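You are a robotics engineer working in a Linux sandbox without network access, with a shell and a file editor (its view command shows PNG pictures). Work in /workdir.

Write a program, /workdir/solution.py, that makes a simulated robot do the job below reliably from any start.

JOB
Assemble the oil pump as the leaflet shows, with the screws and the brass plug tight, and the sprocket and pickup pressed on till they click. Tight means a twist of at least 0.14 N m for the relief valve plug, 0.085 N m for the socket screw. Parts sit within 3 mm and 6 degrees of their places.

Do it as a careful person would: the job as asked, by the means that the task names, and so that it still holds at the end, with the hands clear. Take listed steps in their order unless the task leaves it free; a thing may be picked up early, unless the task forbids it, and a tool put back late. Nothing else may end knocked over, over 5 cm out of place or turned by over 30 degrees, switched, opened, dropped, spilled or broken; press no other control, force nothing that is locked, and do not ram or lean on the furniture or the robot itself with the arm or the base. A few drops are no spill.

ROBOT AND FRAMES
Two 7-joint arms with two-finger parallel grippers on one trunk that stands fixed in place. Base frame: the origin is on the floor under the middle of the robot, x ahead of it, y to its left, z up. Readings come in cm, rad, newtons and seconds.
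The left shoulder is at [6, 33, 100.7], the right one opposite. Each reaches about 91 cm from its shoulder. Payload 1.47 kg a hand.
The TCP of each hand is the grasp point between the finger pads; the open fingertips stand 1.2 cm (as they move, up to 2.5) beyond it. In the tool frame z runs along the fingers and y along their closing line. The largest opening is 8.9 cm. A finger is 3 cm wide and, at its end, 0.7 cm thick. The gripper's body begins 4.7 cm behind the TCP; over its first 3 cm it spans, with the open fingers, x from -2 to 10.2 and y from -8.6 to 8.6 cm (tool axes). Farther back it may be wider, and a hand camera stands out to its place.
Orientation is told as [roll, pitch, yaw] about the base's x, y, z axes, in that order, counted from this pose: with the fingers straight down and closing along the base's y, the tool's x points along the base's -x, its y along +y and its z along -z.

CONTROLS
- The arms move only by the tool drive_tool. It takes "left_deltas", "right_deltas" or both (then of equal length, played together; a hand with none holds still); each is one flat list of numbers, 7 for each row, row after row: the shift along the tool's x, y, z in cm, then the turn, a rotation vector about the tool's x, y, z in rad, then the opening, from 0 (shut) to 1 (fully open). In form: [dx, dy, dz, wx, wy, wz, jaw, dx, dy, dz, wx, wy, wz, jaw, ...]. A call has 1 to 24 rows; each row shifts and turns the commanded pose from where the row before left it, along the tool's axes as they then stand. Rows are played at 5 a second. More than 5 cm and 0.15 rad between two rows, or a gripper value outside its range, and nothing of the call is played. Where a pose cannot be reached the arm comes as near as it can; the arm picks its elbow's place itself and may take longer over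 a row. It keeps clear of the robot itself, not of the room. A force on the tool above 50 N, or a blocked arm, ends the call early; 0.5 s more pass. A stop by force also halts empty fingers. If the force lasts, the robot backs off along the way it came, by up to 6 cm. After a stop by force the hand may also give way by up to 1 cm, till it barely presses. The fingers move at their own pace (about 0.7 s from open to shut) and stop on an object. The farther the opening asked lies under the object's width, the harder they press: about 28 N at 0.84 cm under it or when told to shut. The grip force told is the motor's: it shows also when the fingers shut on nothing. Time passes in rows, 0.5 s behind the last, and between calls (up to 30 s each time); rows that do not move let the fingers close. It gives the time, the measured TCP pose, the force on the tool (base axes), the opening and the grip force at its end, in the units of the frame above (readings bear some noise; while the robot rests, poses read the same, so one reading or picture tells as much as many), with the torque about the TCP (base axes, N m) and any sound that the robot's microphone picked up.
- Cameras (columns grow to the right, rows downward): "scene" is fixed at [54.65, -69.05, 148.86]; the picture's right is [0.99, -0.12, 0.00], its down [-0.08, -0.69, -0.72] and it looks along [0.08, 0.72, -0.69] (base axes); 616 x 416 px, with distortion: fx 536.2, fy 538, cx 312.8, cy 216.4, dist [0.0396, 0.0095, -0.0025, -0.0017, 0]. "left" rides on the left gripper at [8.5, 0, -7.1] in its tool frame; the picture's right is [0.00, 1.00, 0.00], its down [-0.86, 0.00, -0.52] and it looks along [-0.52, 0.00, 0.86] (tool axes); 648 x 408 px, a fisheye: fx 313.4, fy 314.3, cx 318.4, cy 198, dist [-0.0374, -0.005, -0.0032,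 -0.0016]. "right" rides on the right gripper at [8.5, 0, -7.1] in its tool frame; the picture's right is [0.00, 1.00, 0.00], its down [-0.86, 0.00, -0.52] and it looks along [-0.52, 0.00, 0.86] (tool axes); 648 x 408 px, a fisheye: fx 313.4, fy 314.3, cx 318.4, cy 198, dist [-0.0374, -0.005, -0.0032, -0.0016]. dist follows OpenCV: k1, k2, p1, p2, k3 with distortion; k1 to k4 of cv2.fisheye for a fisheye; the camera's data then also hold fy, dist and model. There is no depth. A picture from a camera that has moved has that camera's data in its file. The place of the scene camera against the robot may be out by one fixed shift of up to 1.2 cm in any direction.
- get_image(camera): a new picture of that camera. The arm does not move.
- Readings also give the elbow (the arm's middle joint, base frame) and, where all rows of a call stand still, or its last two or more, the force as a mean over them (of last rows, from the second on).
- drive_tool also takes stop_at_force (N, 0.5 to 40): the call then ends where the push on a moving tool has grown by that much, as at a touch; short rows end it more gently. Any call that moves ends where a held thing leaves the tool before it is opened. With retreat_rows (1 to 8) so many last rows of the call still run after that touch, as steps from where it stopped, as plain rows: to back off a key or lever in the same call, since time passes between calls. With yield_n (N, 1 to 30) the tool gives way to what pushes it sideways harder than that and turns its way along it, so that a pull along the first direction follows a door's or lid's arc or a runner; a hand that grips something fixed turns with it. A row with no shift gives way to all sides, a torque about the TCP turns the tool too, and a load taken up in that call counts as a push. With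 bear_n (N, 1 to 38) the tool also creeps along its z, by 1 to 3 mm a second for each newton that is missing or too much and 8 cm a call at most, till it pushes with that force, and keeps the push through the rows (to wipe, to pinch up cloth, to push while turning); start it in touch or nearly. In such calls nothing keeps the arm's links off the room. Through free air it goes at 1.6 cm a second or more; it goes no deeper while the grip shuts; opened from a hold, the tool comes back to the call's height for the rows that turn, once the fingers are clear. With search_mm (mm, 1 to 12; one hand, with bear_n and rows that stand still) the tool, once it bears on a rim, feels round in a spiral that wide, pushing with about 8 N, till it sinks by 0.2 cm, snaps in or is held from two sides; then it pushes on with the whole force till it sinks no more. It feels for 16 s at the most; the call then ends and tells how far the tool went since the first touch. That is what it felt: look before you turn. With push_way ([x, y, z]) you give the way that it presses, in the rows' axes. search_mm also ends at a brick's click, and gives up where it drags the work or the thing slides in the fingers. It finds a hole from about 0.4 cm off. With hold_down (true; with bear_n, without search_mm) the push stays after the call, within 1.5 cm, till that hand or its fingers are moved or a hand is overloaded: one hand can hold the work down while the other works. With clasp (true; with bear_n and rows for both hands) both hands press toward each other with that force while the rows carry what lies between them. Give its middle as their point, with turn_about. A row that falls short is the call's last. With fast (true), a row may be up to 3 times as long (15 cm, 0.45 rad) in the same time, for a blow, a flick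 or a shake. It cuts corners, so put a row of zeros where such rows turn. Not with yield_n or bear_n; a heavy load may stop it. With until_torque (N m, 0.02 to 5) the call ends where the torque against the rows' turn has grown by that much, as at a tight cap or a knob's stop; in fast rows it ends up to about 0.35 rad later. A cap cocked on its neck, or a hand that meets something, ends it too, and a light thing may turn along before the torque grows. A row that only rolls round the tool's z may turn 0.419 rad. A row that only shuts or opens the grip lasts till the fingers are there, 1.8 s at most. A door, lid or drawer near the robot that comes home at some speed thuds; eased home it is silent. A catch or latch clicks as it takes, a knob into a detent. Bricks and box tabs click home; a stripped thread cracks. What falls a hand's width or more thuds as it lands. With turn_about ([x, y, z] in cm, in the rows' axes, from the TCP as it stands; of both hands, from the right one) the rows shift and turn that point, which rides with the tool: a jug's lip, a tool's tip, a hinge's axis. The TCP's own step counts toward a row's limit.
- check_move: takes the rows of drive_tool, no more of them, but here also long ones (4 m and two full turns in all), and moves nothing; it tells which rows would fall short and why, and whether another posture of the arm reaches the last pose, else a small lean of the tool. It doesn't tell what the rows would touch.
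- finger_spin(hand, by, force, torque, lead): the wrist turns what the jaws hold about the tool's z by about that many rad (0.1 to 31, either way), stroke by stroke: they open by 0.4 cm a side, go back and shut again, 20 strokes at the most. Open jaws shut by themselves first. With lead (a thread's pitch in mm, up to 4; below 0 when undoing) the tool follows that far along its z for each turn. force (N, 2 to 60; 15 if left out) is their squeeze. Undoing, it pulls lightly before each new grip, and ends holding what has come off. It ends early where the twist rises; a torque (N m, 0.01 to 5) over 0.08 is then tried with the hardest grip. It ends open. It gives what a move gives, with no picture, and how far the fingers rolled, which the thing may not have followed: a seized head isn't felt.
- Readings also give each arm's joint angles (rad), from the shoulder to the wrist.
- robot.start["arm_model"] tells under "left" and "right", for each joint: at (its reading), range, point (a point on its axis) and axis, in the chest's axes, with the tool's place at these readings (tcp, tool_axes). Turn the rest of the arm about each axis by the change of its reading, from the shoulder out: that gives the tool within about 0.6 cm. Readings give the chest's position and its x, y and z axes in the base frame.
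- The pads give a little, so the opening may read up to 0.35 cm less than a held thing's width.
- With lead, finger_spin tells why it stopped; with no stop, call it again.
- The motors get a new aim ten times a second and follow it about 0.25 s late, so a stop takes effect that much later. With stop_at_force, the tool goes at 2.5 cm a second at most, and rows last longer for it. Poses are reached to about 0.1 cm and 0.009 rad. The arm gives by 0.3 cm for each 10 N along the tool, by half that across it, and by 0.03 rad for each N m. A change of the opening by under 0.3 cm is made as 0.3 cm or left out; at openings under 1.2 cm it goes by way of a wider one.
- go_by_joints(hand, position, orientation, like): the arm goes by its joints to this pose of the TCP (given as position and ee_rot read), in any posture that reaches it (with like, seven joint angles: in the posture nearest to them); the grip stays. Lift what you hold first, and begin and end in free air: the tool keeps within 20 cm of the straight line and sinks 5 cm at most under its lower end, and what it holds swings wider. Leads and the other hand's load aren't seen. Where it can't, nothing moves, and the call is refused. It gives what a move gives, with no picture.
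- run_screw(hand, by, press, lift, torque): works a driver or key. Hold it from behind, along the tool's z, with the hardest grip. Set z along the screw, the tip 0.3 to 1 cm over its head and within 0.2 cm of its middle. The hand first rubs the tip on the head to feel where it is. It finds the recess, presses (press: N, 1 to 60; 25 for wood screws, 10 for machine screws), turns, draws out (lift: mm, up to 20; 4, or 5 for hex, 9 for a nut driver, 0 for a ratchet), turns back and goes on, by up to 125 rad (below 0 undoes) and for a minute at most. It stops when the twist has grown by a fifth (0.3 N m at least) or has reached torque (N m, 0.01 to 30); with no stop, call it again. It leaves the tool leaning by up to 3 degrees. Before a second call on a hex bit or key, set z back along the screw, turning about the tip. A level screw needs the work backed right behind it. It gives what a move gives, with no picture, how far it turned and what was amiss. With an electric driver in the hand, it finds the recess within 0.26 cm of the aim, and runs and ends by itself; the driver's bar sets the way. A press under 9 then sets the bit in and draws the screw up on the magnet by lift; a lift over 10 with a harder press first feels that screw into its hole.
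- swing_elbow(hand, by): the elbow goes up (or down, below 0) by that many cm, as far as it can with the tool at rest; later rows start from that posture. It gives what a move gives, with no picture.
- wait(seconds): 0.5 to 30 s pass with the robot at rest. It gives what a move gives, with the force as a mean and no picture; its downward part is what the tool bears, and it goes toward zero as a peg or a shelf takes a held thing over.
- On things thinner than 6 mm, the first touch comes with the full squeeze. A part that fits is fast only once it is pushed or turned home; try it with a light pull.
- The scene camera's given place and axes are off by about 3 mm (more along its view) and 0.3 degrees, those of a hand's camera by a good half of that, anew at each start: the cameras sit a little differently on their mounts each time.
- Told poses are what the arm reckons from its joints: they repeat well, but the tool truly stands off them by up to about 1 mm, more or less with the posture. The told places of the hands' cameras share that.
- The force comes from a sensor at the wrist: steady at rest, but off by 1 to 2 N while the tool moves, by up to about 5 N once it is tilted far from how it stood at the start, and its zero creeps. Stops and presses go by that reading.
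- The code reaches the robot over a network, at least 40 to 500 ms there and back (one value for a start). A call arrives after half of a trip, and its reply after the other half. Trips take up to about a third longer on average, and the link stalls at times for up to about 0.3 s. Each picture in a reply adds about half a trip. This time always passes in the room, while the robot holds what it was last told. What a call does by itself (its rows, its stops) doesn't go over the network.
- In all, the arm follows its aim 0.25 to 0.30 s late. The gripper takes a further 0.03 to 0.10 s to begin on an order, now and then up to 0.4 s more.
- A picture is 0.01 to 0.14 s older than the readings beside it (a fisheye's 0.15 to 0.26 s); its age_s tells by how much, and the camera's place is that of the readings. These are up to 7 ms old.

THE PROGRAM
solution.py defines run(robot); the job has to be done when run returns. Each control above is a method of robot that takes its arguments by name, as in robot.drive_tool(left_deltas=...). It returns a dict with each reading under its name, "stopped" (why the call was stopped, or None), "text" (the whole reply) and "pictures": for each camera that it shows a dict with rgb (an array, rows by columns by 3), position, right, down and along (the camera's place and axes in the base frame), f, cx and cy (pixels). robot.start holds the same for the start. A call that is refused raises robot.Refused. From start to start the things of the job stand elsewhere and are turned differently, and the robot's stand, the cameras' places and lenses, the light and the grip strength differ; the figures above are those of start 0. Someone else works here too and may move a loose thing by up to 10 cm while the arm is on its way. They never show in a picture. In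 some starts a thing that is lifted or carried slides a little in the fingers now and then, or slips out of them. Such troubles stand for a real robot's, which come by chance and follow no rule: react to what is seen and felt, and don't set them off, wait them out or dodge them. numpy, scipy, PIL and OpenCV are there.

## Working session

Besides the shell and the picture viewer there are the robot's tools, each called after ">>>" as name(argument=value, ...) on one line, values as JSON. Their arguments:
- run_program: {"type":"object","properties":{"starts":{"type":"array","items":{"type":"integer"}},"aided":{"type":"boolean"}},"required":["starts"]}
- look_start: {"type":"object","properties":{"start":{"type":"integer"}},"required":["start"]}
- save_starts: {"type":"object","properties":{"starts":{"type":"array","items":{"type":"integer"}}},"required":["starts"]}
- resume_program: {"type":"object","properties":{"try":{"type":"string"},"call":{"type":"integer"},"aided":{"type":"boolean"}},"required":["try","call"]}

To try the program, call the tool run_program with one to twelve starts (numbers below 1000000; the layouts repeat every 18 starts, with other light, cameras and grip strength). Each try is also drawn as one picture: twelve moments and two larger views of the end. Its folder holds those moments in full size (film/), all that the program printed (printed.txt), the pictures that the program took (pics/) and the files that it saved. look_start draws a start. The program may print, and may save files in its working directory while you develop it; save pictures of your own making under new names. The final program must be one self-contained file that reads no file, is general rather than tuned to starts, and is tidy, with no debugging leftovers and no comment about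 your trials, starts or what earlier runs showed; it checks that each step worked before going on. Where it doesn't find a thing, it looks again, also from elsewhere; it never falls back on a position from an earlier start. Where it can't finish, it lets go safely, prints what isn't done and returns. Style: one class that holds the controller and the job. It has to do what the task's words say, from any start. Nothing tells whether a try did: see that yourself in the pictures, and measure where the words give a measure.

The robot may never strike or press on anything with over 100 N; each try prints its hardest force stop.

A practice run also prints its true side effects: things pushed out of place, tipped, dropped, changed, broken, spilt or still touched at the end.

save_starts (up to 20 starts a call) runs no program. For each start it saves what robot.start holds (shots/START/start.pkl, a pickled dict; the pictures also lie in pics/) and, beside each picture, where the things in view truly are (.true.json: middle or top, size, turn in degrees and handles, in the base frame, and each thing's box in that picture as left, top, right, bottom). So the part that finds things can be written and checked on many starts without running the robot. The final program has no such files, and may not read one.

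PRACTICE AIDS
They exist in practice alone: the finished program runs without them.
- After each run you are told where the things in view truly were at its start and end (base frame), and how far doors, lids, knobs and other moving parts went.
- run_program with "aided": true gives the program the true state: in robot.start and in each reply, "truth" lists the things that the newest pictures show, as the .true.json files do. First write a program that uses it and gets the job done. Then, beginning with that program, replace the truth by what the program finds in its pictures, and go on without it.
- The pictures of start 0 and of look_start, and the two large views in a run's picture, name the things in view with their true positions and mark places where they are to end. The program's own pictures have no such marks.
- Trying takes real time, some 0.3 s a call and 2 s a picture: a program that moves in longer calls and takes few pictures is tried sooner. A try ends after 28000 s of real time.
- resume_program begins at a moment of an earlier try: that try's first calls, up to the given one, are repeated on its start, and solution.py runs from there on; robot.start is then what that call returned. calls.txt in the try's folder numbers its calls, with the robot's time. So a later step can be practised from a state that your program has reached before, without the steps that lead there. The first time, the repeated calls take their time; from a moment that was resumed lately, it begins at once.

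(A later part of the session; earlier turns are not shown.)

```bash
cd /workdir/dev && wc -l *.py && cat kl.sh && sed -n 1,420p p3_job.py
```

```text
    41 base.py
    11 build.py
    18 cam.py
    35 dv.py
    30 e1.py
    29 e10.py
    31 e11.py
    31 e12.py
    37 e13.py
    42 e14.py
    19 e2.py
    24 e3.py
    34 e4.py
    15 e5.py
    16 e6.py
    13 e7.py
    25 e8.py
    62 e9.py
    10 ed.py
    29 f1.py
    13 f2.py
     6 f3.py
    35 f4.py
    31 ff.py
    43 fg.py
    69 fit.py
    17 full.py
   110 harness.py
    13 mont.py
   191 p1_geom.py
   146 p2_vision.py
   136 p2b_fallen.py
  1250 p3_job.py
    14 pp.py
     4 t.py
     5 t1.py
    17 t2.py
    11 t3.py
    10 tab.py
    48 x1.py
  2721 total
#!/bin/bash
# kl.sh run from-step max skip : compact log from a step on
grep -v "match\[\|MOVED\|touch $\|== mark\|   plan right\|   plan left" /workdir/runs/$1*/log.txt | sed 's/  */ /g; s/the commanded pose.*//; s/\[(.run.*//; s/np.float64//g' | awk -v n="## $2" 'index($0,n)==1{on=1} on' | sed -E 's/^ stroke \[ ?(-?[0-9.]+) +(-?[0-9.]+) +(-?[0-9.]+) ?\] \[[^]]*\]/@\3/; s/^ true\[([0-9]+) [0-9]+s\] [a-z ]+(\[[^]]*\]) tilt ([0-9]+).*/@T\1\2t\3/; s/^ gauge \[.* (-?[0-9.]+) ?\]/@g\1/; s/^ inspect (\[[^]]*\]).*/@i\1/; s/^ press [0-9]+ [0-9.]+ ([-0-9.]+) -> ([-0-9.]+).*/@p\2/; s/^ \[[0-9]+ [0-9]+s\].*torque grew.*/@STOP/' | awk '/^@/{printf " %s", substr($0,2); f=1; next} {if(f)print ""; f=0; print}' | cut -c1-${W:-600} | tail -n +${4:-1} | head -${3:-40}


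# Room to move. A block is a box with round corners: (pose, half sides, rounding, bottom, top).

def solid(name, pose):
    return [(np.append(at(pose, middle), pose[3]), *rest) for middle, *rest in SHAPES[name]]


def beside(points, block):
    """How far each point is from the block as seen from above."""
    pose, half, rounding = block[:3]
    local = (points[..., :2] - pose[:2]) @ spin(pose[3])[:2, :2]
    return np.linalg.norm(np.maximum(abs(local) - half, 0), axis=-1) - rounding


def gaps(points, blocks):
    """How far each point is from the nearest block."""
    nearest = np.full(points.shape[:-1], 99.0)
    for block in blocks:
        height = points[..., 2] - block[0][2]
        nearest = np.minimum(nearest, np.maximum(beside(points, block), np.maximum(height - block[4], block[3] - height)))
    return nearest


def underside(name):
    """Points round the lower edges of a thing, in its frame."""
    points = []
    for middle, half, rounding, bottom, _ in SHAPES[name]:
        points.append(ring(middle, rounding, bottom, 12)[:, :3])
        if any(half):
            points.append(box(half[0] + rounding, half[1] + rounding, bottom)[:, :3])
    return np.vstack(points)


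def footprint(name, pose):
    return pose[:3] + underside(name) @ spin(pose[3]).T


def hand_boxes(width):
    """The wrist, the gripper's body, and the fingers with their links, as corner pairs in the tool's frame."""
    gap, tip = width / 2, fingertip(width)
    boxes = [([-4.4, -4.4, -20.0], [4.4, 4.4, -7.7]), ([-2.0, -4.2 - gap, -7.7], [10.2, 4.2 + gap, -4.7])]
    for low, high in (([-1.5, gap, tip - 4.2], [1.5, gap + 0.7, tip]),
                      ([-1.3, gap + 0.5, -4.7], [1.3, gap + 1.5, tip - 1.25]),
                      ([-1.9, gap + 0.4, -4.7], [1.9, gap + 4.2, tip - 3.8])):
        boxes += [(low, high), (np.multiply(low, [1, -1, 1]), np.multiply(high, [1, -1, 1]))]
    return boxes


def hand_points(width):
    return np.vstack([np.stack(np.meshgrid(*[np.linspace(a, b, min(int(abs(b - a) / 0.8) + 2, 7)) for a, b in zip(*corners)]),
                               -1).reshape(-1, 3) for corners in hand_boxes(width)])


def shoulder(hand):
    return np.array([6.0, 33.0 * SIDE[hand], 100.7])


def stretch(hand, tcp, tool):
    """The distance from shoulder to wrist that a pose of the tool takes."""
    arm = tcp - 24.7 * tool[:, 2] - shoulder(hand)
    along = arm @ tool[:, 2]
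    return np.hypot(np.linalg.norm(arm - along[..., None] * tool[:, 2], axis=-1) - 7.6, along)


def outward(hand, point):
    """The yaw in the middle of the wrist's range, at which the camera is on the side away from the shoulder."""
    dx, dy = point[:2] - shoulder(hand)[:2]
    return np.arctan2(dy, dx) + SIDE[hand] * PI


def in_range(hand, point, yaw, period=2 * PI):
    """The yaw nearest to the middle of the wrist's range that differs from yaw by whole periods."""
    return outward(hand, point) + wrap(yaw - outward(hand, point), period)


def stance(hand, tcp, tool):
    """The yaw and lean that give these axes of the tool."""
    lean = tool[:2, 2] / np.sinc(np.arccos(np.clip(-tool[2, 2], -1, 1)) / PI)
    forward = -(attitude(0, -lean) @ attitude(0) @ tool)[:, 0]
    return in_range(hand, tcp, np.arctan2(forward[1], forward[0])), lean


def aim(goal, yaw, lean=(0, 0), local=(0, 0, 0)):
    """A pose of the tool that has its point local at goal."""
    tool = attitude(yaw, lean)
    return SimpleNamespace(goal=goal, yaw=yaw, lean=np.array(lean, float), local=np.array(local, float), tool=tool,
                           tcp=goal - tool @ local)


def raised(target, height):
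    return aim(target.goal + height * UP, target.yaw, target.lean, target.local)


def reaches(hand, target, rise=5.0, limit=MAX_STRETCH):
    """Whether the arm gets to an aim, and to the same aim raised by rise."""
    return (abs(target.yaw - outward(hand, target.tcp)) < 2.7
            and max(stretch(hand, target.tcp + np.outer([0, rise], UP), target.tool)) < limit)


def poise(hand, held, place, yaw):
    """The aim that has a held part upright, with its foot at place and turned to yaw."""
    return aim(place, *stance(hand, place, spin(yaw) @ held.axes.T), held.foot)


def holding(name, tcp, tool, origin, axes, point):
    """How a part sits in the hand once the pads have shut on this point of it."""
    return SimpleNamespace(name=name, foot=(origin - tcp) @ tool - [0, (point - tcp) @ tool[:, 1], 0], axes=tool.T @ axes)


def nearer_hand(point):
    return "left" if point[1] > 0 else "right"


def other(hand):
    return "left" if hand == "right" else "right"


class PumpAssembly:
    """Drives both arms through the leaflet's steps. A step that goes wrong raises RuntimeError."""

    def __init__(self, robot):
        self.robot = robot
        self.state = robot.start
        self.opening = {hand: FULL_OPEN for hand in SIDE}
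        self.mount = {hand: np.zeros(6) for hand in SIDE}
        self.bench = {hand: BENCH_GUESS for hand in SIDE}
        self.held = {hand: None for hand in SIDE}
        self.busy = None
        self.where = {}
        self.stock = {name: list(spots) for layout in RACKS.values() for name, spots in layout.items()}
        self.fitted = []
        self.work_place = None
        self.snaps = 0
        self.last_place = None
        self.last_hole = None
        self.random = np.random.default_rng(0)

    # ---------------------------------------------------------------- moving

    def call(self, control, **arguments):
        self.state = getattr(self.robot, control)(**arguments)
        self.snaps += any(sound in str(self.state.get("heard")) for sound in ("snap", "click"))
        for hand, held in self.held.items():
            if held and (self.width(hand) < 0.2 or "left the tool" in str(self.state["stopped"])):
                self.held[hand], self.last_place = None, self.pose(hand)[0]
                raise RuntimeError(f"the {held.name} slipped out of the {hand} hand")

    def pose(self, hand):
        turn = Rotation.from_euler("xyz", self.state[hand + "_ee_rot"]).as_matrix()
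        return np.array(self.state[hand + "_position"], float), turn @ attitude(0)

    def point(self, hand, local):
        tcp, tool = self.pose(hand)
        return tcp + tool @ local

    def wrist(self, hand):
        """The last joint's angle, counted clockwise as seen from above."""
        return -SIDE[hand] * self.state[hand + "_joint angles"][6]

    def stance(self, hand):
        """The tool's yaw and lean now; the wrist's angle tells which way round it is wound."""
        tcp, tool = self.pose(hand)
        (yaw, lean), rough = stance(hand, tcp, tool), outward(hand, tcp) - self.wrist(hand)
        return rough + wrap(yaw - rough), lean

    def width(self, hand):
        return self.state[hand + "_grip_width"]

    def force(self, hand):
        return np.array(self.state.get(hand + "_mean force", self.state[hand + "_contact_force"]))

    def drive(self, hand, rows, **options):
        """Plays rows of shift and turn at the present opening; tells whether they all ran."""
        rows = np.c_[rows, np.full(len(rows), self.opening[hand] / FULL_OPEN)]
        for first in range(0, len(rows), 24):
            self.call("drive_tool", **{hand + "_deltas": rows[first:first + 24].ravel().tolist()}, **options)
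            if self.state["stopped"]:
                return False
        return True

    def shift(self, hand, way, step=3.0, **options):
        count = int(np.linalg.norm(way) / step) + 1
        return self.drive(hand, np.tile(np.r_[self.pose(hand)[1].T @ way / count, 0, 0, 0], (count, 1)), **options)

    def follow(self, hand, route, step=4.0, **options):
        """Moves the TCP in straight lines through a list of aims."""
        tcp, tool = self.pose(hand)
        rows, angles = [], np.hstack(self.stance(hand))
        for target in route:
            turn = np.r_[target.yaw, target.lean] - angles
            count = int(max(np.linalg.norm(target.tcp - tcp) / step, np.linalg.norm(turn) / 0.13)) + 1
            for _ in range(count):
                angles = angles + turn / count
                following = attitude(angles[0], angles[1:])
                rows.append(np.r_[tool.T @ (target.tcp - tcp) / count, Rotation.from_matrix(tool.T @ following).as_rotvec()])
                tool = following
            tcp = target.tcp
        return self.drive(hand, np.array(rows), **options)

    def travel(self, hand, target, ignore=(), hover=False):
        """Goes to an aim: up, across clear of everything, and down unless it is to hover. The other arm first makes way."""
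        if self.busy == other(hand):
            self.rest(other(hand))
        self.busy = hand
        start, (yaw, lean) = self.pose(hand)[0], self.stance(hand)
        end, held = target.tcp, self.held[hand]
        body = hand_points(max(self.width(hand), self.opening[hand]))
        if held:
            body = np.vstack([body, held.foot + skin(held.name) @ held.axes.T])
        shares = np.linspace(0, 1, int(np.linalg.norm(end - start) + 8 * abs(target.yaw - yaw)) + 2)
        swept = np.vstack([(start + s * (end - start)) * [1, 1, 0]
                           + body @ attitude(yaw + s * (target.yaw - yaw), lean + s * (target.lean - lean)).T for s in shares])
        far = np.linalg.norm((end - start)[:2]) > 2.0
        level = self.bench[hand] + (3.3 if far else 0.5) - swept[:, 2].min()
        for block in self.blocks(ignore):
            near = beside(swept, block) < 1.0
            if near.any():
                level = max(level, block[0][2] + block[4] + 0.7 - swept[near, 2].min())
        route = [aim(np.append(start[:2], level), yaw, lean)] if level > start[2] + 0.05 else []
        route.append(raised(target, max(level - end[2], 0)))
        low = end[2] + (body @ target.tool[2]).min() < self.bench[hand] + 3.0
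        down = [target] if level > end[2] + 0.05 and not hover else []
        if (not self.follow(hand, route if low else route + down, 2.5 if held else 4.0)
                or low and down and not self.follow(hand, down, 0.5, stop_at_force=8)):
            raise RuntimeError(f"the {hand} arm was stopped on its way: {self.state['stopped']}")
        if np.linalg.norm(self.pose(hand)[0] - (route + down)[-1].tcp) > 1.0:
            raise RuntimeError(f"the {hand} arm fell short of its aim")

    def settle(self, hand, goal, local, tolerance=0.06):
        """Takes out what the arm's dead band leaves between a point of the tool and its goal."""
        for _ in range(5):
            miss = goal - self.point(hand, local)
            if np.linalg.norm(miss[:2]) < tolerance and abs(miss[2]) < 0.1:
                break
            self.shift(hand, miss * (0.7 if np.linalg.norm(miss) < 0.2 else 1.0), 0.6)

    def descend(self, hand, target):
        """Brings the open fingers down round a thing."""
        self.follow(hand, [raised(target, self.point(hand, target.local)[2] - target.goal[2])], 1.0)
        if not self.follow(hand, [target], 0.5, stop_at_force=10):
            raise RuntimeError(f"the {hand} hand met something on its way down")

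    def set_opening(self, hand, opening):
        self.opening[hand] = opening
        self.drive(hand, np.zeros((1, 6)))
        self.call("wait", seconds=0.5)

    def rest(self, hand):
        busy, self.busy = self.busy, None
        self.travel(hand, aim(np.array([55.0 if self.held[hand] else 48.0, 30.0 * SIDE[hand], 96.0]), SIDE[hand] * PI))
        self.busy = None if busy == hand else busy

    def press(self, hand, local, limit, floor, wiggle=0.0):
        """Pushes a point of the tool down step by step, till it reaches the height floor, something snaps, or
        the force is at its limit. The arm's give is made up for, so that the push stays plumb. With wiggle,
        the tool also turns to and fro by that angle under the load."""
        tcp, tool = self.pose(hand)
        inward, start = unit((shoulder(hand) - tcp) * [1, 1, 0]), tcp + tool @ local
        asked, snaps = np.zeros(6), self.snaps
        pause = np.outer([1, 1, -1, -1, -1, -1, 1, 1, 0, 0] if wiggle else [0, 0], np.r_[0, 0, 0, wiggle / 2 * UP @ tool])
        for _ in range(24):
            force = self.force(hand)
            if self.snaps > snaps or force[2] > limit - 0.5 or self.point(hand, local)[2] < floor:
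                break
            down, touching = np.clip(0.07 * (limit - force[2]), 0.08, 0.2 + 0.01 * force[2]), force[2] > 1
            way = touching * (0.36 * down * inward + 0.025 * force * [1, 1, 0]) - down * UP
            row = np.r_[way @ tool, 0.6 * touching * Rotation.from_matrix(self.pose(hand)[1].T @ tool).as_rotvec()]
            asked += row
            if not self.drive(hand, np.vstack([row, pause if touching else pause[-2:]]), turn_about=list(local)):
                return
        back = np.r_[(self.point(hand, local) - start) @ tool, 0, 0, 0] - asked
        self.drive(hand, np.tile(back / 4, (4, 1)), turn_about=list(local))

    def roll(self, hand, angles, local, **options):
        """Rolls the tool clockwise, as seen from above, about a line through one of its points."""
        return self.drive(hand, np.outer(angles, [0, 0, 0, 0, 0, 1]), turn_about=list(local), **options)

    def twist(self, hand, local, torque):
        """Turns on in small steps till the wrist feels this torque, or the torque grows no more; tells whether
        it came near to it."""
        self.roll(hand, [-0.04, 0, 0], local)
        zero, felt = max(self.state[hand + "_wrist_torque"][2], 0), [0.0] * 4
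        while felt[-1] < torque and not felt[-1] <= felt[-4] > 0.8 * torque and len(felt) < 22 and self.wrist(hand) < WRIST_RANGE:
            self.roll(hand, [0.045, 0, 0], local)
            felt.append(self.state[hand + "_wrist_torque"][2] - zero)
        self.roll(hand, [-0.08], local)
        return max(felt) > 0.8 * torque

    # ---------------------------------------------------------------- looking

    def solids(self, name, pose):
        """The blocks of a thing with all that stands in or on it."""
        parts = [(part, spot, HOLE_FLOOR[name]) for part in RACKS.get(name, []) for spot in self.stock[part]]
        parts += self.fitted if name == "housing" else []
        return solid(name, pose) + [block for part, spot, z in parts for block in solid(part, np.append(at(pose, spot, z), pose[3]))]

    def blocks(self, ignore=()):
        """Everything that stands on the bench now."""
        return [block for name, pose in self.where.items() if name not in ignore for block in self.solids(name, pose)]

    def vacant(self, rack):
        """The place and radius of each empty hole of a rack."""
        return [(spot, SHAPES[part][0][2] + 0.04) for part, spots in RACKS[rack].items() for spot in spots
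                if spot not in self.stock[part]]

    def has(self, name, hole=None):
        return sum(part == name and hole in (None, spot) for part, spot, _ in self.fitted)

    def look(self, hand):
        self.call("wait", seconds=0.5)
        picture = self.robot.get_image(camera=hand)["pictures"][hand]
        image = cv2.GaussianBlur(picture["rgb"].astype(np.float32), (0, 0), 0.6)
        image *= 110 / np.median(image[60:300, 120:520].mean(2))
        tcp, tool = self.pose(hand)
        view = SimpleNamespace(
            hand=hand, image=image, origin=np.array(picture["position"], float), tcp=tcp, tool=tool, width=self.width(hand),
            axes=np.stack([picture["right"], picture["down"], picture["along"]], 1), dist=np.array(picture["dist"]),
            focal=np.array([picture["f"], picture["fy"]]), centre=np.array([picture["cx"], picture["cy"]]))
        return remounted(view, self.mount[hand])

    def unhidden(self, view, edges, pose, blocks):
        """The part of an outline that neither the blocks nor the hand's load hide."""
        if self.held[view.hand]:
            origin, axes = self.held_frame(view.hand)
            blocks = blocks + solid(self.held[view.hand].name, np.append(origin, np.arctan2(axes[1, 0], axes[0, 0])))
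        points = placed(edges, pose)[:, None, :3]
        rays = points + unit(view.origin - points) * np.arange(0.3, 12, 0.25)[:, None]
        return edges[gaps(rays, blocks).min(1) > 0]

    def outline(self, name):
        """The edges that a thing has as it is now."""
        if name in RACKS:
            return np.vstack([OUTLINES[name]] + [holes([spot], radius, tallness(name), 10) for spot, radius in self.vacant(name)])
        return cover(DECK) if name == "housing" and self.has("cover") else OUTLINES[name]

    def match(self, view, name, centre, span, yaws, extra=()):
        """The poses that a thing may have in a view, best first, with the share of its outline that meets edges."""
        edges, near, others, matches = self.outline(name), np.max(span) < 2, self.blocks([name]), []
        sought = edges[edges[:, 2] > 0]
        if near and name in RACKS:
            sought = np.vstack([self.unhidden(view, edges, centre, others + self.solids(name, centre)), sought[:1]])
        for pose, score in search(view, np.vstack([sought, *extra]), self.bench[view.hand], centre, span, yaws,
                                  *((0.1, 1) if near else (0.14, 4))):
            if near or gaps(pose[:3] + 0.2 * UP, others) > 1.0:
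                for flip in (0, PI) if name in ("cover", "housing") and np.ptp(yaws) > 6 else (0,):
                    guess = pose + [0, 0, 0, flip]
                    seen = self.unhidden(view, edges, guess, others + self.solids(name, guess))
                    if len(seen) > len(sought) / 4:
                        found, share = fit(view, seen, guess, [1, 1, 0 if name in WHEELS else 0.2, 0.2])
                        matches.append(SimpleNamespace(name=name, pose=found, share=share, merit=share + score / 2))
        return sorted(matches, key=lambda match: -match.merit)

    def locate(self, view, name):
        """Measures a thing anew, where it was or farther off; tells whether the view shows it."""
        known, any_yaw = self.where[name], all_yaws(name, OUTLINES[name])
        matches = self.match(view, name, known, 1.0, any_yaw if name in WHEELS else known[3] + np.linspace(-0.12, 0.12, 9))
        if not any(match.share > 0.6 for match in matches):
            matches += self.match(view, name, known, 11.0, any_yaw if name in LOOSE else known[3] + np.linspace(-1.4, 1.4, 71))
        matches = [match for match in matches if match.share > (0.55 if name in WHEELS else 0.42)]
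        if matches:
            self.where[name] = max(matches, key=lambda match: match.merit).pose
        return bool(matches)

    def glance(self, hand, name, turn=0.0):
        """Measures a thing from well above it; tells whether that worked."""
        yaw = outward(hand, self.where[name]) + turn
        for back in (5, 9, 13):
            view = aim(at(self.where[name], (0, 0), 19.0) + back * np.append(heading(yaw), 0), yaw, -0.55 * heading(yaw))
            if reaches(hand, view):
                self.travel(hand, view)
                return self.locate(self.look(hand), name)
        return False

    def spot(self, hand, name, anew=False):
        """Measures a thing from where the hand is, else (or anew) from higher up and from the sides, else over the
        whole bench."""
        if (anew or not self.locate(self.look(hand), name)) and not any(self.glance(hand, name, turn) for turn in (0, 1.0, -1.0)):
            del self.where[name]
            self.survey([name])

    def approach(self, hand, name, target, fitting=False):
        """Goes to target(), an aim that depends on where a thing is, and measures the thing from there.
        For fitting, a housing that has strayed from the work place is brought back first."""
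        for _ in range(5):
            self.travel(hand, target())
            self.spot(hand, name)
            if fitting and self.strayed(2.5, 0.3):
                self.bring_housing(other(hand) if self.held[hand] else hand)
            elif np.linalg.norm(target().goal - self.point(hand, target().local)) < 1.0:
                return
        raise RuntimeError(f"the {hand} hand does not get to the {name}")

    def survey(self, names=tuple(OUTLINES)):
        """Looks down on the bench strip by strip and keeps the best match for each of these things."""
        matches, missing = [], list(names)
        for x, strips in ((64.0, (19.0, -23.0, -2.0)), (67.0, (24.0, 9.0, -10.0, -26.0)), (56.0, (17.0, -20.0, -1.0))):
            if not missing:
                return
            for y in strips:
                hand = nearer_hand([x, y])
                self.travel(hand, aim(np.array([x, y, 93.3]), SIDE[hand] * PI, (0.61, 0)))
                view = self.look(hand)
                for name in missing:
                    extra = [CONTENTS[name]] if name in CONTENTS and not self.fitted else []
                    matches += self.match(view, name, [x + 7, y], (20, 16), all_yaws(name, OUTLINES[name]), extra)
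            for match in sorted(matches, key=lambda match: (match.name in SYMMETRY, -match.merit)):
                sure = match.merit > (0.83 if match.name in SYMMETRY else 1.05)
                if sure and match.name in missing and gaps(match.pose[:3] + 0.2 * UP, self.blocks()) > 1.0:
                    self.where[match.name] = match.pose
                    missing.remove(match.name)
        if missing:
            raise RuntimeError("not to be seen: " + ", ".join(missing))

    def calibrate(self, hand):
        """Finds how the hand's camera really sits, from three views of the housing."""
        self.opening[hand] = FULL_OPEN
        for _ in range(3):
            centre, views, poses = at(self.where["housing"], (0.5, 0), 10.0), [], []
            for turn, lean in ((-1.45, 0), (0, 0.55), (1.45, 0)):
```

```bash
cd /workdir/dev && sed -n 420,840p p3_job.py
```

```text
            for turn, lean in ((-1.45, 0), (0, 0.55), (1.45, 0)):
                yaw = outward(hand, centre) + SIDE[hand] * turn
                self.travel(hand, aim(centre, yaw, -lean * heading(yaw)))
                views.append(self.look(hand))
                self.locate(views[-1], "housing")
                poses.append(self.where["housing"])
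            values, share = align(lambda x: [(remounted(v, x[4:]), placed(OUTLINES["housing"], x[:4])) for v in views],
                                  np.r_[poses[-1], np.zeros(6)], [1, 1, 1, 0.3] + [0.3] * 3 + [0.005] * 3, (8, 5, 3, 2, 1.5))
            if share > 0.55 and np.ptp(poses, axis=0)[:2].max() < 1.0:
                self.where["housing"], self.bench[hand] = values[:4], values[2]
                self.mount[hand] += values[4:]
                return
        raise RuntimeError(f"the views of the {hand} camera do not agree")

    # ---------------------------------------------------------------- gripping

    def grip(self, hand, name, origin, axes, point, width=None):
        """Shuts the fingers on a point of a part, and notes how the part sits in the hand."""
        held, opening = holding(name, *self.pose(hand), origin, axes, point), self.opening[hand]
        self.set_opening(hand, 0)
        if self.width(hand) < 0.25 or width and not width - 0.35 < self.width(hand) < width + 0.45:
            self.set_opening(hand, opening)
            raise RuntimeError(f"the {hand} hand did not get hold of the {name}")
        self.held[hand] = held

    def let_go(self, hand, opening, rise=3.5):
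        self.held[hand] = None
        self.set_opening(hand, opening)
        self.shift(hand, rise * UP, 1.0)

    def held_frame(self, hand):
        tcp, tool = self.pose(hand)
        return tcp + tool @ self.held[hand].foot, tool @ self.held[hand].axes

    def inspect(self, hand, edges, slack, starts=(np.zeros(6),), axes=None):
        """Measures how the held part sits in the hand; its outline may be given in other axes than its own."""
        held, view = self.held[hand], self.look(hand)
        axes = held.axes if axes is None else axes
        change, share = max((fit(view, edges, start, slack, (self.point(hand, held.foot), view.tool @ axes)) for start in starts),
                            key=lambda result: result[1])
        if share > 0.4:
            held.foot, turned = frame(change, (held.foot, axes))
            held.axes = turned @ axes.T @ held.axes

    def gauge_place(self, height):
        return at(self.work_place, (0, -7.5), height)

    def gauge(self, hand):
        """Measures how far down the held part reaches, by a touch on the bench in front of the housing."""
        held = self.held[hand]
        self.travel(hand, aim(self.gauge_place(1.5), *self.stance(hand), held.foot))
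        if self.shift(hand, -2.5 * UP, 0.12, stop_at_force=3):
            raise RuntimeError(f"the {held.name} does not touch the bench")
        held.foot = held.foot - self.height(hand, held.foot) * UP @ self.pose(hand)[1]
        self.shift(hand, 2.0 * UP)

    def gauge_key(self, hand):
        """Measures the key's tip in the hand: its length by touch, the rest by eye."""
        self.gauge(hand)
        up, closing = self.held[hand].axes[:, 2], np.array([0.0, 1.0, 0.0])
        self.inspect(hand, KEY_TIP, [0.2, 0.15, 0, 0, 0, 0], [[x, y, 0, 0, 0, 0] for x in (0, 0.3, -0.3, 0.6, -0.6)
                                                             for y in (0, 0.2, -0.2)], np.c_[np.cross(closing, up), closing, up])

    def take_racked(self, hand, name, turn, across=0.0):
        """Draws the next such part out of its rack, with the hand turned by turn against the rack."""
        if not self.stock[name]:
            raise RuntimeError(f"there is no {name} in the {RACK_OF[name]}")
        rack, (_, height, width), spot = RACK_OF[name], GRIPS[name], self.stock[name][0]
        local = [across, 0, fingertip(width)]

        def target(z):
            pose = self.where[rack]
            return aim(at(pose, spot, HOLE_FLOOR[rack] + z), in_range(hand, pose, pose[3] + turn), local=local)

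        self.opening[hand] = 5.5
        self.approach(hand, rack, lambda: target(tallness(name) + 2.0))
        if name != "key":
            self.set_opening(hand, width + 0.9)
        self.stock[name].pop(0)
        self.last_place = target(0).goal
        self.descend(hand, target(height))
        self.settle(hand, target(height).goal, local, 0.08)
        self.grip(hand, name, target(0).goal, spin(self.where[rack][3] if name == "key" else target(0).yaw), target(height).goal, width)
        self.shift(hand, 0.5 * UP, 0.25)
        self.shift(hand, (tallness(rack) + 0.5) * UP, 0.6)

    def plan_grip(self, hand, name):
        """The aim for gripping a loose part: in reach, upright if it can be, and with most room."""
        (axis, height, width), pose = GRIPS[name], self.where[name]
        goal, others, body, plans = at(pose, axis, height), self.blocks([name]), hand_points(width + 1.2), []
        if name == "cover":
            others.append(solid(name, pose)[2])
        for turn in np.arange(10) * TOOTH_PITCH if name == "idler gear" else np.arange(24) * PI / 12:
            yaw = in_range(hand, goal, pose[3] + turn)
            aside = abs(yaw - outward(hand, goal))
            for tilt in np.radians([0, 15, 25, 32, 38]):
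                plan = aim(goal + UP * 0.7 * np.sin(tilt), yaw, -tilt * heading(yaw), [-0.8 * (tilt > 0), 0, fingertip(width)])
                if aside < (0.7 if tilt else 2.6) and max(stretch(hand, plan.tcp + [[0, 0, 0], [0, 0, 7]], plan.tool)) < MAX_STRETCH:
                    plan.ready = tilt == 0 and (name != "cover" or abs(turn - PI) < 0.01)
                    room = gaps(plan.tcp + body @ plan.tool.T, others).min()
                    plans.append((min(room, 0.7) + 0.3 * plan.ready - 0.5 * tilt - 0.05 * abs(aside - (0 if tilt else 1.7)), plan))
        if not plans:
            raise RuntimeError(f"the {name} is out of reach")
        return max(plans, key=lambda plan: plan[0])[1]

    def take_loose(self, name):
        """Grips a part that lies on the bench; gives the hand, and whether the grip will do for fitting it."""
        hand, width = nearer_hand(self.where[name]), GRIPS[name][2]
        hand = other(hand) if self.held[hand] else hand
        self.opening[hand] = 6.5
        self.approach(hand, name, lambda: raised(self.plan_grip(hand, name), 3.5))
        plan = self.plan_grip(hand, name)
        self.opening[hand] = width + 1.2
        self.travel(hand, raised(plan, 2.5), [name])
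        self.settle(hand, plan.goal + 2.5 * UP, plan.local)
        pose = self.where.pop(name)
        self.last_place = pose[:3]
        self.descend(hand, plan)
        self.grip(hand, name, pose[:3], spin(plan.yaw + wrap(pose[3] - plan.yaw, SYMMETRY.get(name, 2 * PI))), plan.goal, width)
        return hand, plan.ready

    def free_spot(self, hand):
        """The nearest free pose for the held part at which the hand reaches it upright, with as little turning as may be."""
        held, others, (origin, axes) = self.held[hand], self.blocks(), self.held_frame(hand)
        (axis, _, width), now = GRIPS[held.name], np.arctan2(axes[1, 0], axes[0, 0])
        spots = np.stack(np.meshgrid(np.arange(self.work_place[0] - 2.5, 80, 0.5), np.arange(-22, 30, 0.5), [self.bench[hand]]), -1)
        body = hand_points(width + 1.2)
        for yaw in sorted(now + np.arange(-6, 6) * PI / 6,
                          key=lambda yaw: abs(yaw - now) + 9 * (held.name == "cover" and abs(wrap(yaw + PI / 2)) > 0.8)):
            pose = np.array([0, 0, 0, yaw])
            near = spots[stretch(hand, spots + at(pose, axis, 10.0), attitude(0)) < MAX_STRETCH - 1.0]
            room = gaps(near[:, None] + footprint(held.name, pose), others + self.work_room(held.name)).min(1)
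            for spot in near[np.argsort(np.linalg.norm(near - origin, axis=1) - 10 * np.minimum(room, 2.2))[:600]]:
                target = poise(hand, held, spot, yaw)
                if reaches(hand, target) and self.room(target, body, others) > 0.1 and self.room(raised(target, 0.6), body, others) > 0.6:
                    return np.append(spot, yaw)
        raise RuntimeError(f"there is no room to put the {held.name} down")

    def set_aside(self, hand):
        """Puts the held loose part down flat, out of the way and in easy reach."""
        name, pose = self.held[hand].name, self.free_spot(hand)
        self.travel(hand, poise(hand, self.held[hand], pose[:3] + 0.7 * UP, pose[3]))
        self.shift(hand, -1.0 * UP, 0.1, stop_at_force=4)
        self.where[name] = pose
        self.let_go(hand, self.width(hand) + 1.2)
        self.spot(hand, name)

    def fetch(self, name):
        """Lifts a loose part, after setting it down nearer if it is out of easy reach; gives the hand."""
        for _ in range(3):
            hand, ready = self.take_loose(name)
            if ready:
                self.shift(hand, 3.0 * UP, 0.6)
                self.inspect(hand, OUTLINES[name], [0.3, 0.2, 0.2, 0.1, 0.02, 0.05] if name == "cover" else [0.2, 0.03, 0.03, 0.1, 0, 0])
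                return hand
            self.set_aside(hand)
        raise RuntimeError(f"there is no room to grip the {name}")

    # ---------------------------------------------------------------- the housing

    def strayed(self, distance, angle):
        off = self.where["housing"] - self.work_place
        return np.hypot(*off[:2]) > distance or abs(wrap(off[3])) > angle

    def work_room(self, name):
        """The room that a loose part has to leave to the housing and to the hands that move or steady it."""
        start, goal = self.where["housing"], self.work_place
        lane = [np.r_[start[:3] + s * (goal - start)[:3], start[3]] for s in np.linspace(0, 1, 12)] + [goal]
        room = [block for pose in lane for block in solid("housing", pose)]
        room += [(pose, (1.6, 5.3), 0, 0, DECK) for pose in (lane[0], lane[-2], goal)]
        if name != "idler gear" and not self.has("plug"):
            room.append((np.append(at(goal, (-5.0, 0)), goal[3]), (3.0, 7.0), 0.5, 0, DECK))
        return room

    def clear_lane(self):
        """Takes the loose parts out of the housing's way to the work place."""
        for _ in range(5):
            blocking = [name for name in LOOSE if name in self.where
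                        and gaps(footprint(name, self.where[name]), self.work_room(name)).min() < 0.5]
            if not blocking:
                return
            self.set_aside(self.take_loose(blocking[0])[0])

    def body_grip(self, hand):
        pose = self.where["housing"]
        return aim(at(pose, (0, 0), 1.7), in_range(hand, pose, pose[3], PI), local=[0, 0, fingertip(6.8)])

    def drag_housing(self, hand):
        """Slides the housing nearer by its tower, with the hand leant outwards."""
        def target(z):
            pose = self.where["housing"]
            yaw = outward(hand, at(pose, TOWER_AXIS))
            yaw += 0.6 * wrap(pose[3] - PI / 2 - yaw, PI)
            return aim(at(pose, TOWER_AXIS, z), yaw, -0.35 * heading(yaw), [-0.6, 0, fingertip(2.6)])

        self.opening[hand] = 6.5
        self.approach(hand, "housing", lambda: target(TOWER_TOP + 2.5))
        self.set_opening(hand, 3.8)
        grip = target(DECK + 0.65)
        self.descend(hand, grip)
        self.set_opening(hand, 0)
        way = (at(self.work_place, TOWER_AXIS) - grip.goal) * [1, 1, 0]
        self.shift(hand, way, 0.7, stop_at_force=30)
        self.where["housing"] = self.where["housing"] + np.append((self.point(hand, grip.local) - grip.goal)[:2], [0, 0])
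        self.let_go(hand, 4.5, 4.0)

    def bring_housing(self, hand):
        """Sets the housing between the racks, where both hands reach it upright."""
        for _ in range(4):
            self.clear_lane()
            if stretch(hand, self.body_grip(hand).tcp + 6 * UP, attitude(0)) > MAX_STRETCH:
                self.drag_housing(hand)
            self.opening[hand] = FULL_OPEN
            self.approach(hand, "housing", lambda: raised(self.body_grip(hand), 5.3))
            if not self.strayed(1.0, 0.1):
                return
            grip, pose = self.body_grip(hand), self.where["housing"]
            if stretch(hand, grip.tcp, grip.tool) > MAX_STRETCH:
                continue
            self.descend(hand, grip)
            self.set_opening(hand, 0)
            self.shift(hand, 0.4 * UP)
            self.follow(hand, [aim(at(self.work_place, (0, 0), 2.1), grip.yaw + wrap(self.work_place[3] - pose[3]), local=grip.local)], 1.0)
            self.shift(hand, -0.6 * UP, 0.1, stop_at_force=6)
            self.where["housing"] = self.work_place
            self.let_go(hand, FULL_OPEN, 5.3)
        raise RuntimeError("the housing does not get to the work place")

    def hold_housing(self):
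        """Grips the housing's end from the side with the left hand, low enough for the right to work above."""
        def target(back=0.0, z=1.9):
            pose = self.where["housing"]
            return aim(at(pose, (-3.3 - back, 0), z), in_range("left", pose, pose[3] + PI), 0.96 * heading(pose[3]), [0, 0, fingertip(6.8)])

        self.opening["left"] = FULL_OPEN
        self.approach("left", "housing", lambda: target(1.5, 6.4), fitting=True)
        if not self.follow("left", [target()], 0.5, stop_at_force=10):
            raise RuntimeError("the left hand met something on its way to the housing")
        self.set_opening("left", 0)
        self.busy = None

    # ---------------------------------------------------------------- parts that got away

    def strays(self):
        """The parts that are not in a rack, at a known place on the bench, in a hand or in the pump."""
        return [name for name in GRIPS if (len(RACKS[RACK_OF[name]][name]) - len(self.stock[name]) if name in RACK_OF
                                           else name not in self.where) > self.has(name)]

    def hole_blocks(self):
        return [(np.append(at(self.where[rack], spot), 0), (0, 0), radius, HOLE_FLOOR[rack], tallness(rack))
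                for rack in RACKS for spot, radius in self.vacant(rack)]

    def relief(self, centre):
        """A function that gives the height of whatever is known to lie below points near centre."""
        grid = level_grid(centre, 15, 0.1, np.mean(list(self.bench.values())))
        heights = grid[..., 2].copy()
        for block in self.blocks():
            heights = np.where(beside(grid, block) < 0.01, np.maximum(heights, block[0][2] + block[4]), heights)
        for block in self.hole_blocks():
            heights[beside(grid, block) < 0.15] = block[0][2] + block[3]

        def ground(points):
            cells = np.clip(np.rint((points - grid[0, 0])[..., :2] / 0.1).astype(int), 0, len(grid) - 1)
            return heights[cells[..., 0], cells[..., 1]]
        return ground

    def look_round(self, name, place, distance, span):
        """Looks at a place from three sides, and gives the best fit of a part within span of it."""
        hand, masks = nearer_hand(place), []
        known = self.hole_blocks() + [block for thing, pose in self.where.items() for block in self.solids(thing, pose)[thing in RACKS:]]
        self.opening[hand] = FULL_OPEN
        for turn in (-2.0, 0, 2.0):
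            yaw = outward(hand, place)
            views = [aim(place, yaw + turn, -lean * heading(yaw), [-3.0, 0, distance]) for lean in (0, 0.2, 0.4, 0.6)]
            self.travel(hand, next((view for view in views if reaches(hand, view)), views[-1]), hover=True)
            masks.append(strangers(self.look(hand), name, known))
        starts = seeds(masks, name, place, span, int(span / 3) + 1)
        if name in RACK_OF and np.linalg.norm((self.home_place(name) - place)[:2]) < span:
            starts.append(self.home_place(name))
        return max((silhouette_fit(masks, name, start, self.relief(start)) for start in starts), key=lambda part: part.merit,
                   default=SimpleNamespace(merit=0))

    def find_stray(self, name):
        """Looks for a part round the place where it was last, then over the whole bench, and each time from close by
        at what may be it. Gives None if it is not to be seen."""
        for x, y in [self.last_place[:2]] + sorted(product((57, 71), (-21, 0, 20)), key=lambda xy: np.linalg.norm(xy - self.last_place[:2])):
            part = self.look_round(name, np.array([x, y, BENCH_GUESS + 1]), 17, 16)
            if part.merit > 0.35:
                part = self.look_round(name, part.middle, 9, 3.0)
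                if part.merit > (0.35 if self.at_home(part) else 0.48):
                    self.last_place = part.middle
                    return part
        return None

    def room(self, target, points, blocks):
        """How much room these points of the tool have, at an aim, from the blocks and from the bench."""
        points = target.tcp + points @ target.tool.T
        points = points[points[:, 2] < BENCH_GUESS + 12.5]
        return min(gaps(points, blocks).min(initial=9), points[:, 2].min(initial=99) - np.mean(list(self.bench.values())))

    def home(self, name):
        """The hole of its rack that a part goes back to."""
        return RACKS[RACK_OF[name]][name][-len(self.stock[name]) - 1]

    def home_place(self, name):
        rack = RACK_OF[name]
        return at(self.where[rack], self.home(name), HOLE_FLOOR[rack] + tallness(name) / 2)

    def at_home(self, part):
        """Whether a part that got away stands in its hole of the rack."""
        return (part.merit > 0 and part.name in RACK_OF and abs(part.axes[2, 2]) > 0.94
                and np.linalg.norm((part.middle - self.home_place(part.name))[:2]) < 0.3 + 0.05 * tallness(part.name))

    def restock(self, name):
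        self.stock[name].insert(0, self.home(name))

    def way_home(self, hand, held, opening):
        """The turn and depth with which a part that is held like this goes best into its rack, if there are any."""
        rack, body, blocks, ways = RACK_OF[held.name], hand_points(opening), self.blocks(), []
        pose, deepest = self.where[rack], tallness(rack) - HOLE_FLOOR[rack] - 0.05
        for turn in np.add.outer([0, PI], [0, 0.2, -0.2, 0.45, -0.45]).ravel() if held.name == "key" else np.arange(24) * PI / 12:
            target = poise(hand, held, at(pose, self.home(held.name), tallness(rack)), pose[3] + turn)
            if reaches(hand, target, 0, FULL_STRETCH):
                depth = min(deepest, max((depth for depth in (0.2, 0.35, 0.55, 0.75, 1.5, 2.5, deepest)
                                          if self.room(raised(target, -depth), body, blocks) > 0.05), default=-9))
                aside = self.room(raised(target, 0.8), body, blocks)
                if depth > 0:
                    askew = abs(wrap(turn, PI)) + abs(wrap(turn)) / 3 if held.name == "key" else 0
                    ways.append((min(depth, 1.5) + min(aside, 0.7) - 0.1 * askew - 0.02 * abs(target.yaw - outward(hand, pose)),
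                                 turn, depth))
        return max(ways)[1:] if ways else None

    def plan_pick(self, hand, part):
        """The best aim for gripping a fallen part. A grip with which it can be stood up comes first; failing that,
        one that gets it out into the open, and turned over if it is upside down."""
        name, blocks, own, plans = part.name, self.blocks(), solid(part.name, np.zeros(4)), []
        axis, height, width = GRIPS[name]
        ends, ups = [(part.origin, part.axes)], np.array([attitude(0, (-pitch, 0))[2] for pitch in PITCHES])
        if name in REVERSIBLE:
            ends.append((part.origin + tallness(name) * part.axes[:, 2], part.axes * [1, -1, -1]))

        def fits(plan, rise):
            return (self.room(raised(plan, rise), plan.body, blocks) > 0.03
                    and gaps((plan.body + rise * plan.tool[2] - plan.held.foot) @ plan.held.axes, own).min() > 0.1)

        def open_from_above(plans):
            return (plan for plan in plans if all(fits(plan, rise) for rise in np.arange(0.6, 4, 0.6)))

        for (origin, axes), turn in product(ends, np.arange(24) * PI / 12):
            yaw = in_range(hand, origin, np.arctan2(axes[1, 2], axes[0, 2]) + turn)
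            closing, goal = attitude(yaw)[:, 1], part.middle
            askew, span = closing @ axes[:, 2], 2 * abs((skin(name) @ axes.T + origin - goal) @ closing).max()
            square = abs(askew) < 0.1 and axes[2, 2] > -0.5
            if name == "key":
                sides = abs(closing @ axes[:, :2])
                square, height, width = square and sides.max() > 0.9, 9.25, (1.6, 7.1)[sides.argmax()]
            if square:
                goal, span = origin + axes @ np.append(axis, height + 0.35), width
                axes = Rotation.from_rotvec(askew * np.cross(closing, axes[:, 2])).as_matrix() @ axes
                origin = goal - axes @ np.append(axis, height + 0.35)
            if span + 0.9 > FULL_OPEN:
                continue
            body = hand_points(span + 0.9)
            for pitch, across, depth in product(PITCHES, (0, 0.7, -0.7, 1.05, -1.05, 1.25, -1.25), (0.3, 0.45, 0.7)):
                plan = aim(goal, yaw, -pitch * heading(yaw), [across, 0, fingertip(span) - depth])
                plan.held, plan.opening = holding(name, plan.tcp, plan.tool, origin, axes, goal), span + 0.9
                plan.body, plan.frame, plan.proper = body, (origin, axes), square and plan.held.axes[2, 2] < -0.28
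                plan.merit = (0.6 * min(1.5 - abs(across), depth, 0.6) - 0.15 * abs(pitch) - 0.6 * abs(askew * (1 - askew ** 2))
                              + min((ups @ plan.held.axes[:, 2]).max(), 0.9 if name in LOOSE else 0.1)
                              - 0.02 * abs(across) - 0.1 * span + self.random.normal(0, 0.01))
                if reaches(hand, plan) and fits(plan, 0):
                    plan.merit += min(self.room(raised(plan, 0.4), body, blocks), 0.4)
                    plans.append(plan)
        proper = sorted((plan for plan in plans if plan.proper), key=lambda plan: 0.3 * plan.held.axes[2, 2] - plan.merit)
        for plan in islice(open_from_above(proper), 40):
            if name not in RACK_OF or self.way_home(hand, plan.held, plan.opening):
                return plan
        for plan in plans:
            plan.proper = False
        return next(open_from_above(sorted(plans, key=lambda plan: -plan.merit)), None)

    def pick(self, hand, part, plan):
        """Grips a fallen part as planned and lifts it."""
        above = part.middle[2] + np.ptp(skin(part.name) @ part.axes[2]) / 2 + 1.8 - plan.goal[2]
        self.opening[hand] = plan.opening
        self.travel(hand, raised(plan, above))
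        self.follow(hand, [raised(plan, 0.6)], 0.4, stop_at_force=8)
        if self.point(hand, plan.local)[2] > plan.goal[2] + 0.9:
            raise RuntimeError(f"the {hand} hand met something on its way to the {part.name}")
        self.settle(hand, plan.goal + 0.6 * UP, plan.local)
        self.shift(hand, (plan.goal - self.point(hand, plan.local)) * UP, 0.12, stop_at_force=4)
        self.grip(hand, part.name, *plan.frame, plan.goal)
        self.shift(hand, unit(UP + plan.frame[1][:, 2] * (plan.frame[1][2, 2] > 0.4)), 0.25)
        self.shift(hand, (3.5 if part.name == "key" else 1.0) * UP, 0.6)

    def lay_down(self, hand, opening):
        """Puts the held part down in the free strip along the bench's front edge: a loose part flat, a racked one
        on its side with its foot pointing away from the robot."""
        held, body, blocks, options = self.held[hand], hand_points(opening), self.blocks(), []
        load, side = held.foot + skin(held.name) @ held.axes.T, 1 if RACK_OF.get(held.name, "pin rack") == "pin rack" else -1
        middle = (load.min(0) + load.max(0)) / 2
        for y, turn, pitch in product((8, 14, 0), np.arange(-10, 11) * PI / 12, PITCHES):
            place = np.array([BENCH_EDGE + 4.7, side * y, self.bench[hand]])
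            yaw = outward(hand, place) + turn
            target = aim(place, yaw, -pitch * heading(yaw), middle)
            target = raised(target, 0.1 - ((np.vstack([load, body]) - middle) @ target.tool[2]).min())
            axis, points = target.tool @ held.axes[:, 2], target.tcp + load @ target.tool.T
            if reaches(hand, target) and self.room(target, body, blocks) > 0.05:
                upright = abs(axis[2]) if held.name in REVERSIBLE else axis[2]
                wish = 4 * upright if held.name in LOOSE else -2 * abs(upright - 0.1) - 0.5 * axis[0]
                space = min(gaps(points, blocks).min(), points[:, 0].min() - BENCH_EDGE, 2.5)
                options.append((wish + space - 0.3 * abs(pitch) - 0.01 * abs(y - 8) - 0.01 * abs(turn), target))
        if not options:
            raise RuntimeError(f"there is no room to put the {held.name} down")
        target = max(options, key=lambda option: option[0])[1]
        self.travel(hand, raised(target, 1.2))
        self.shift(hand, -1.3 * UP, 0.12, stop_at_force=3)
        self.last_place = target.goal
        self.let_go(hand, self.width(hand) + 0.9, 5.0)

    def put_back(self, hand):
```

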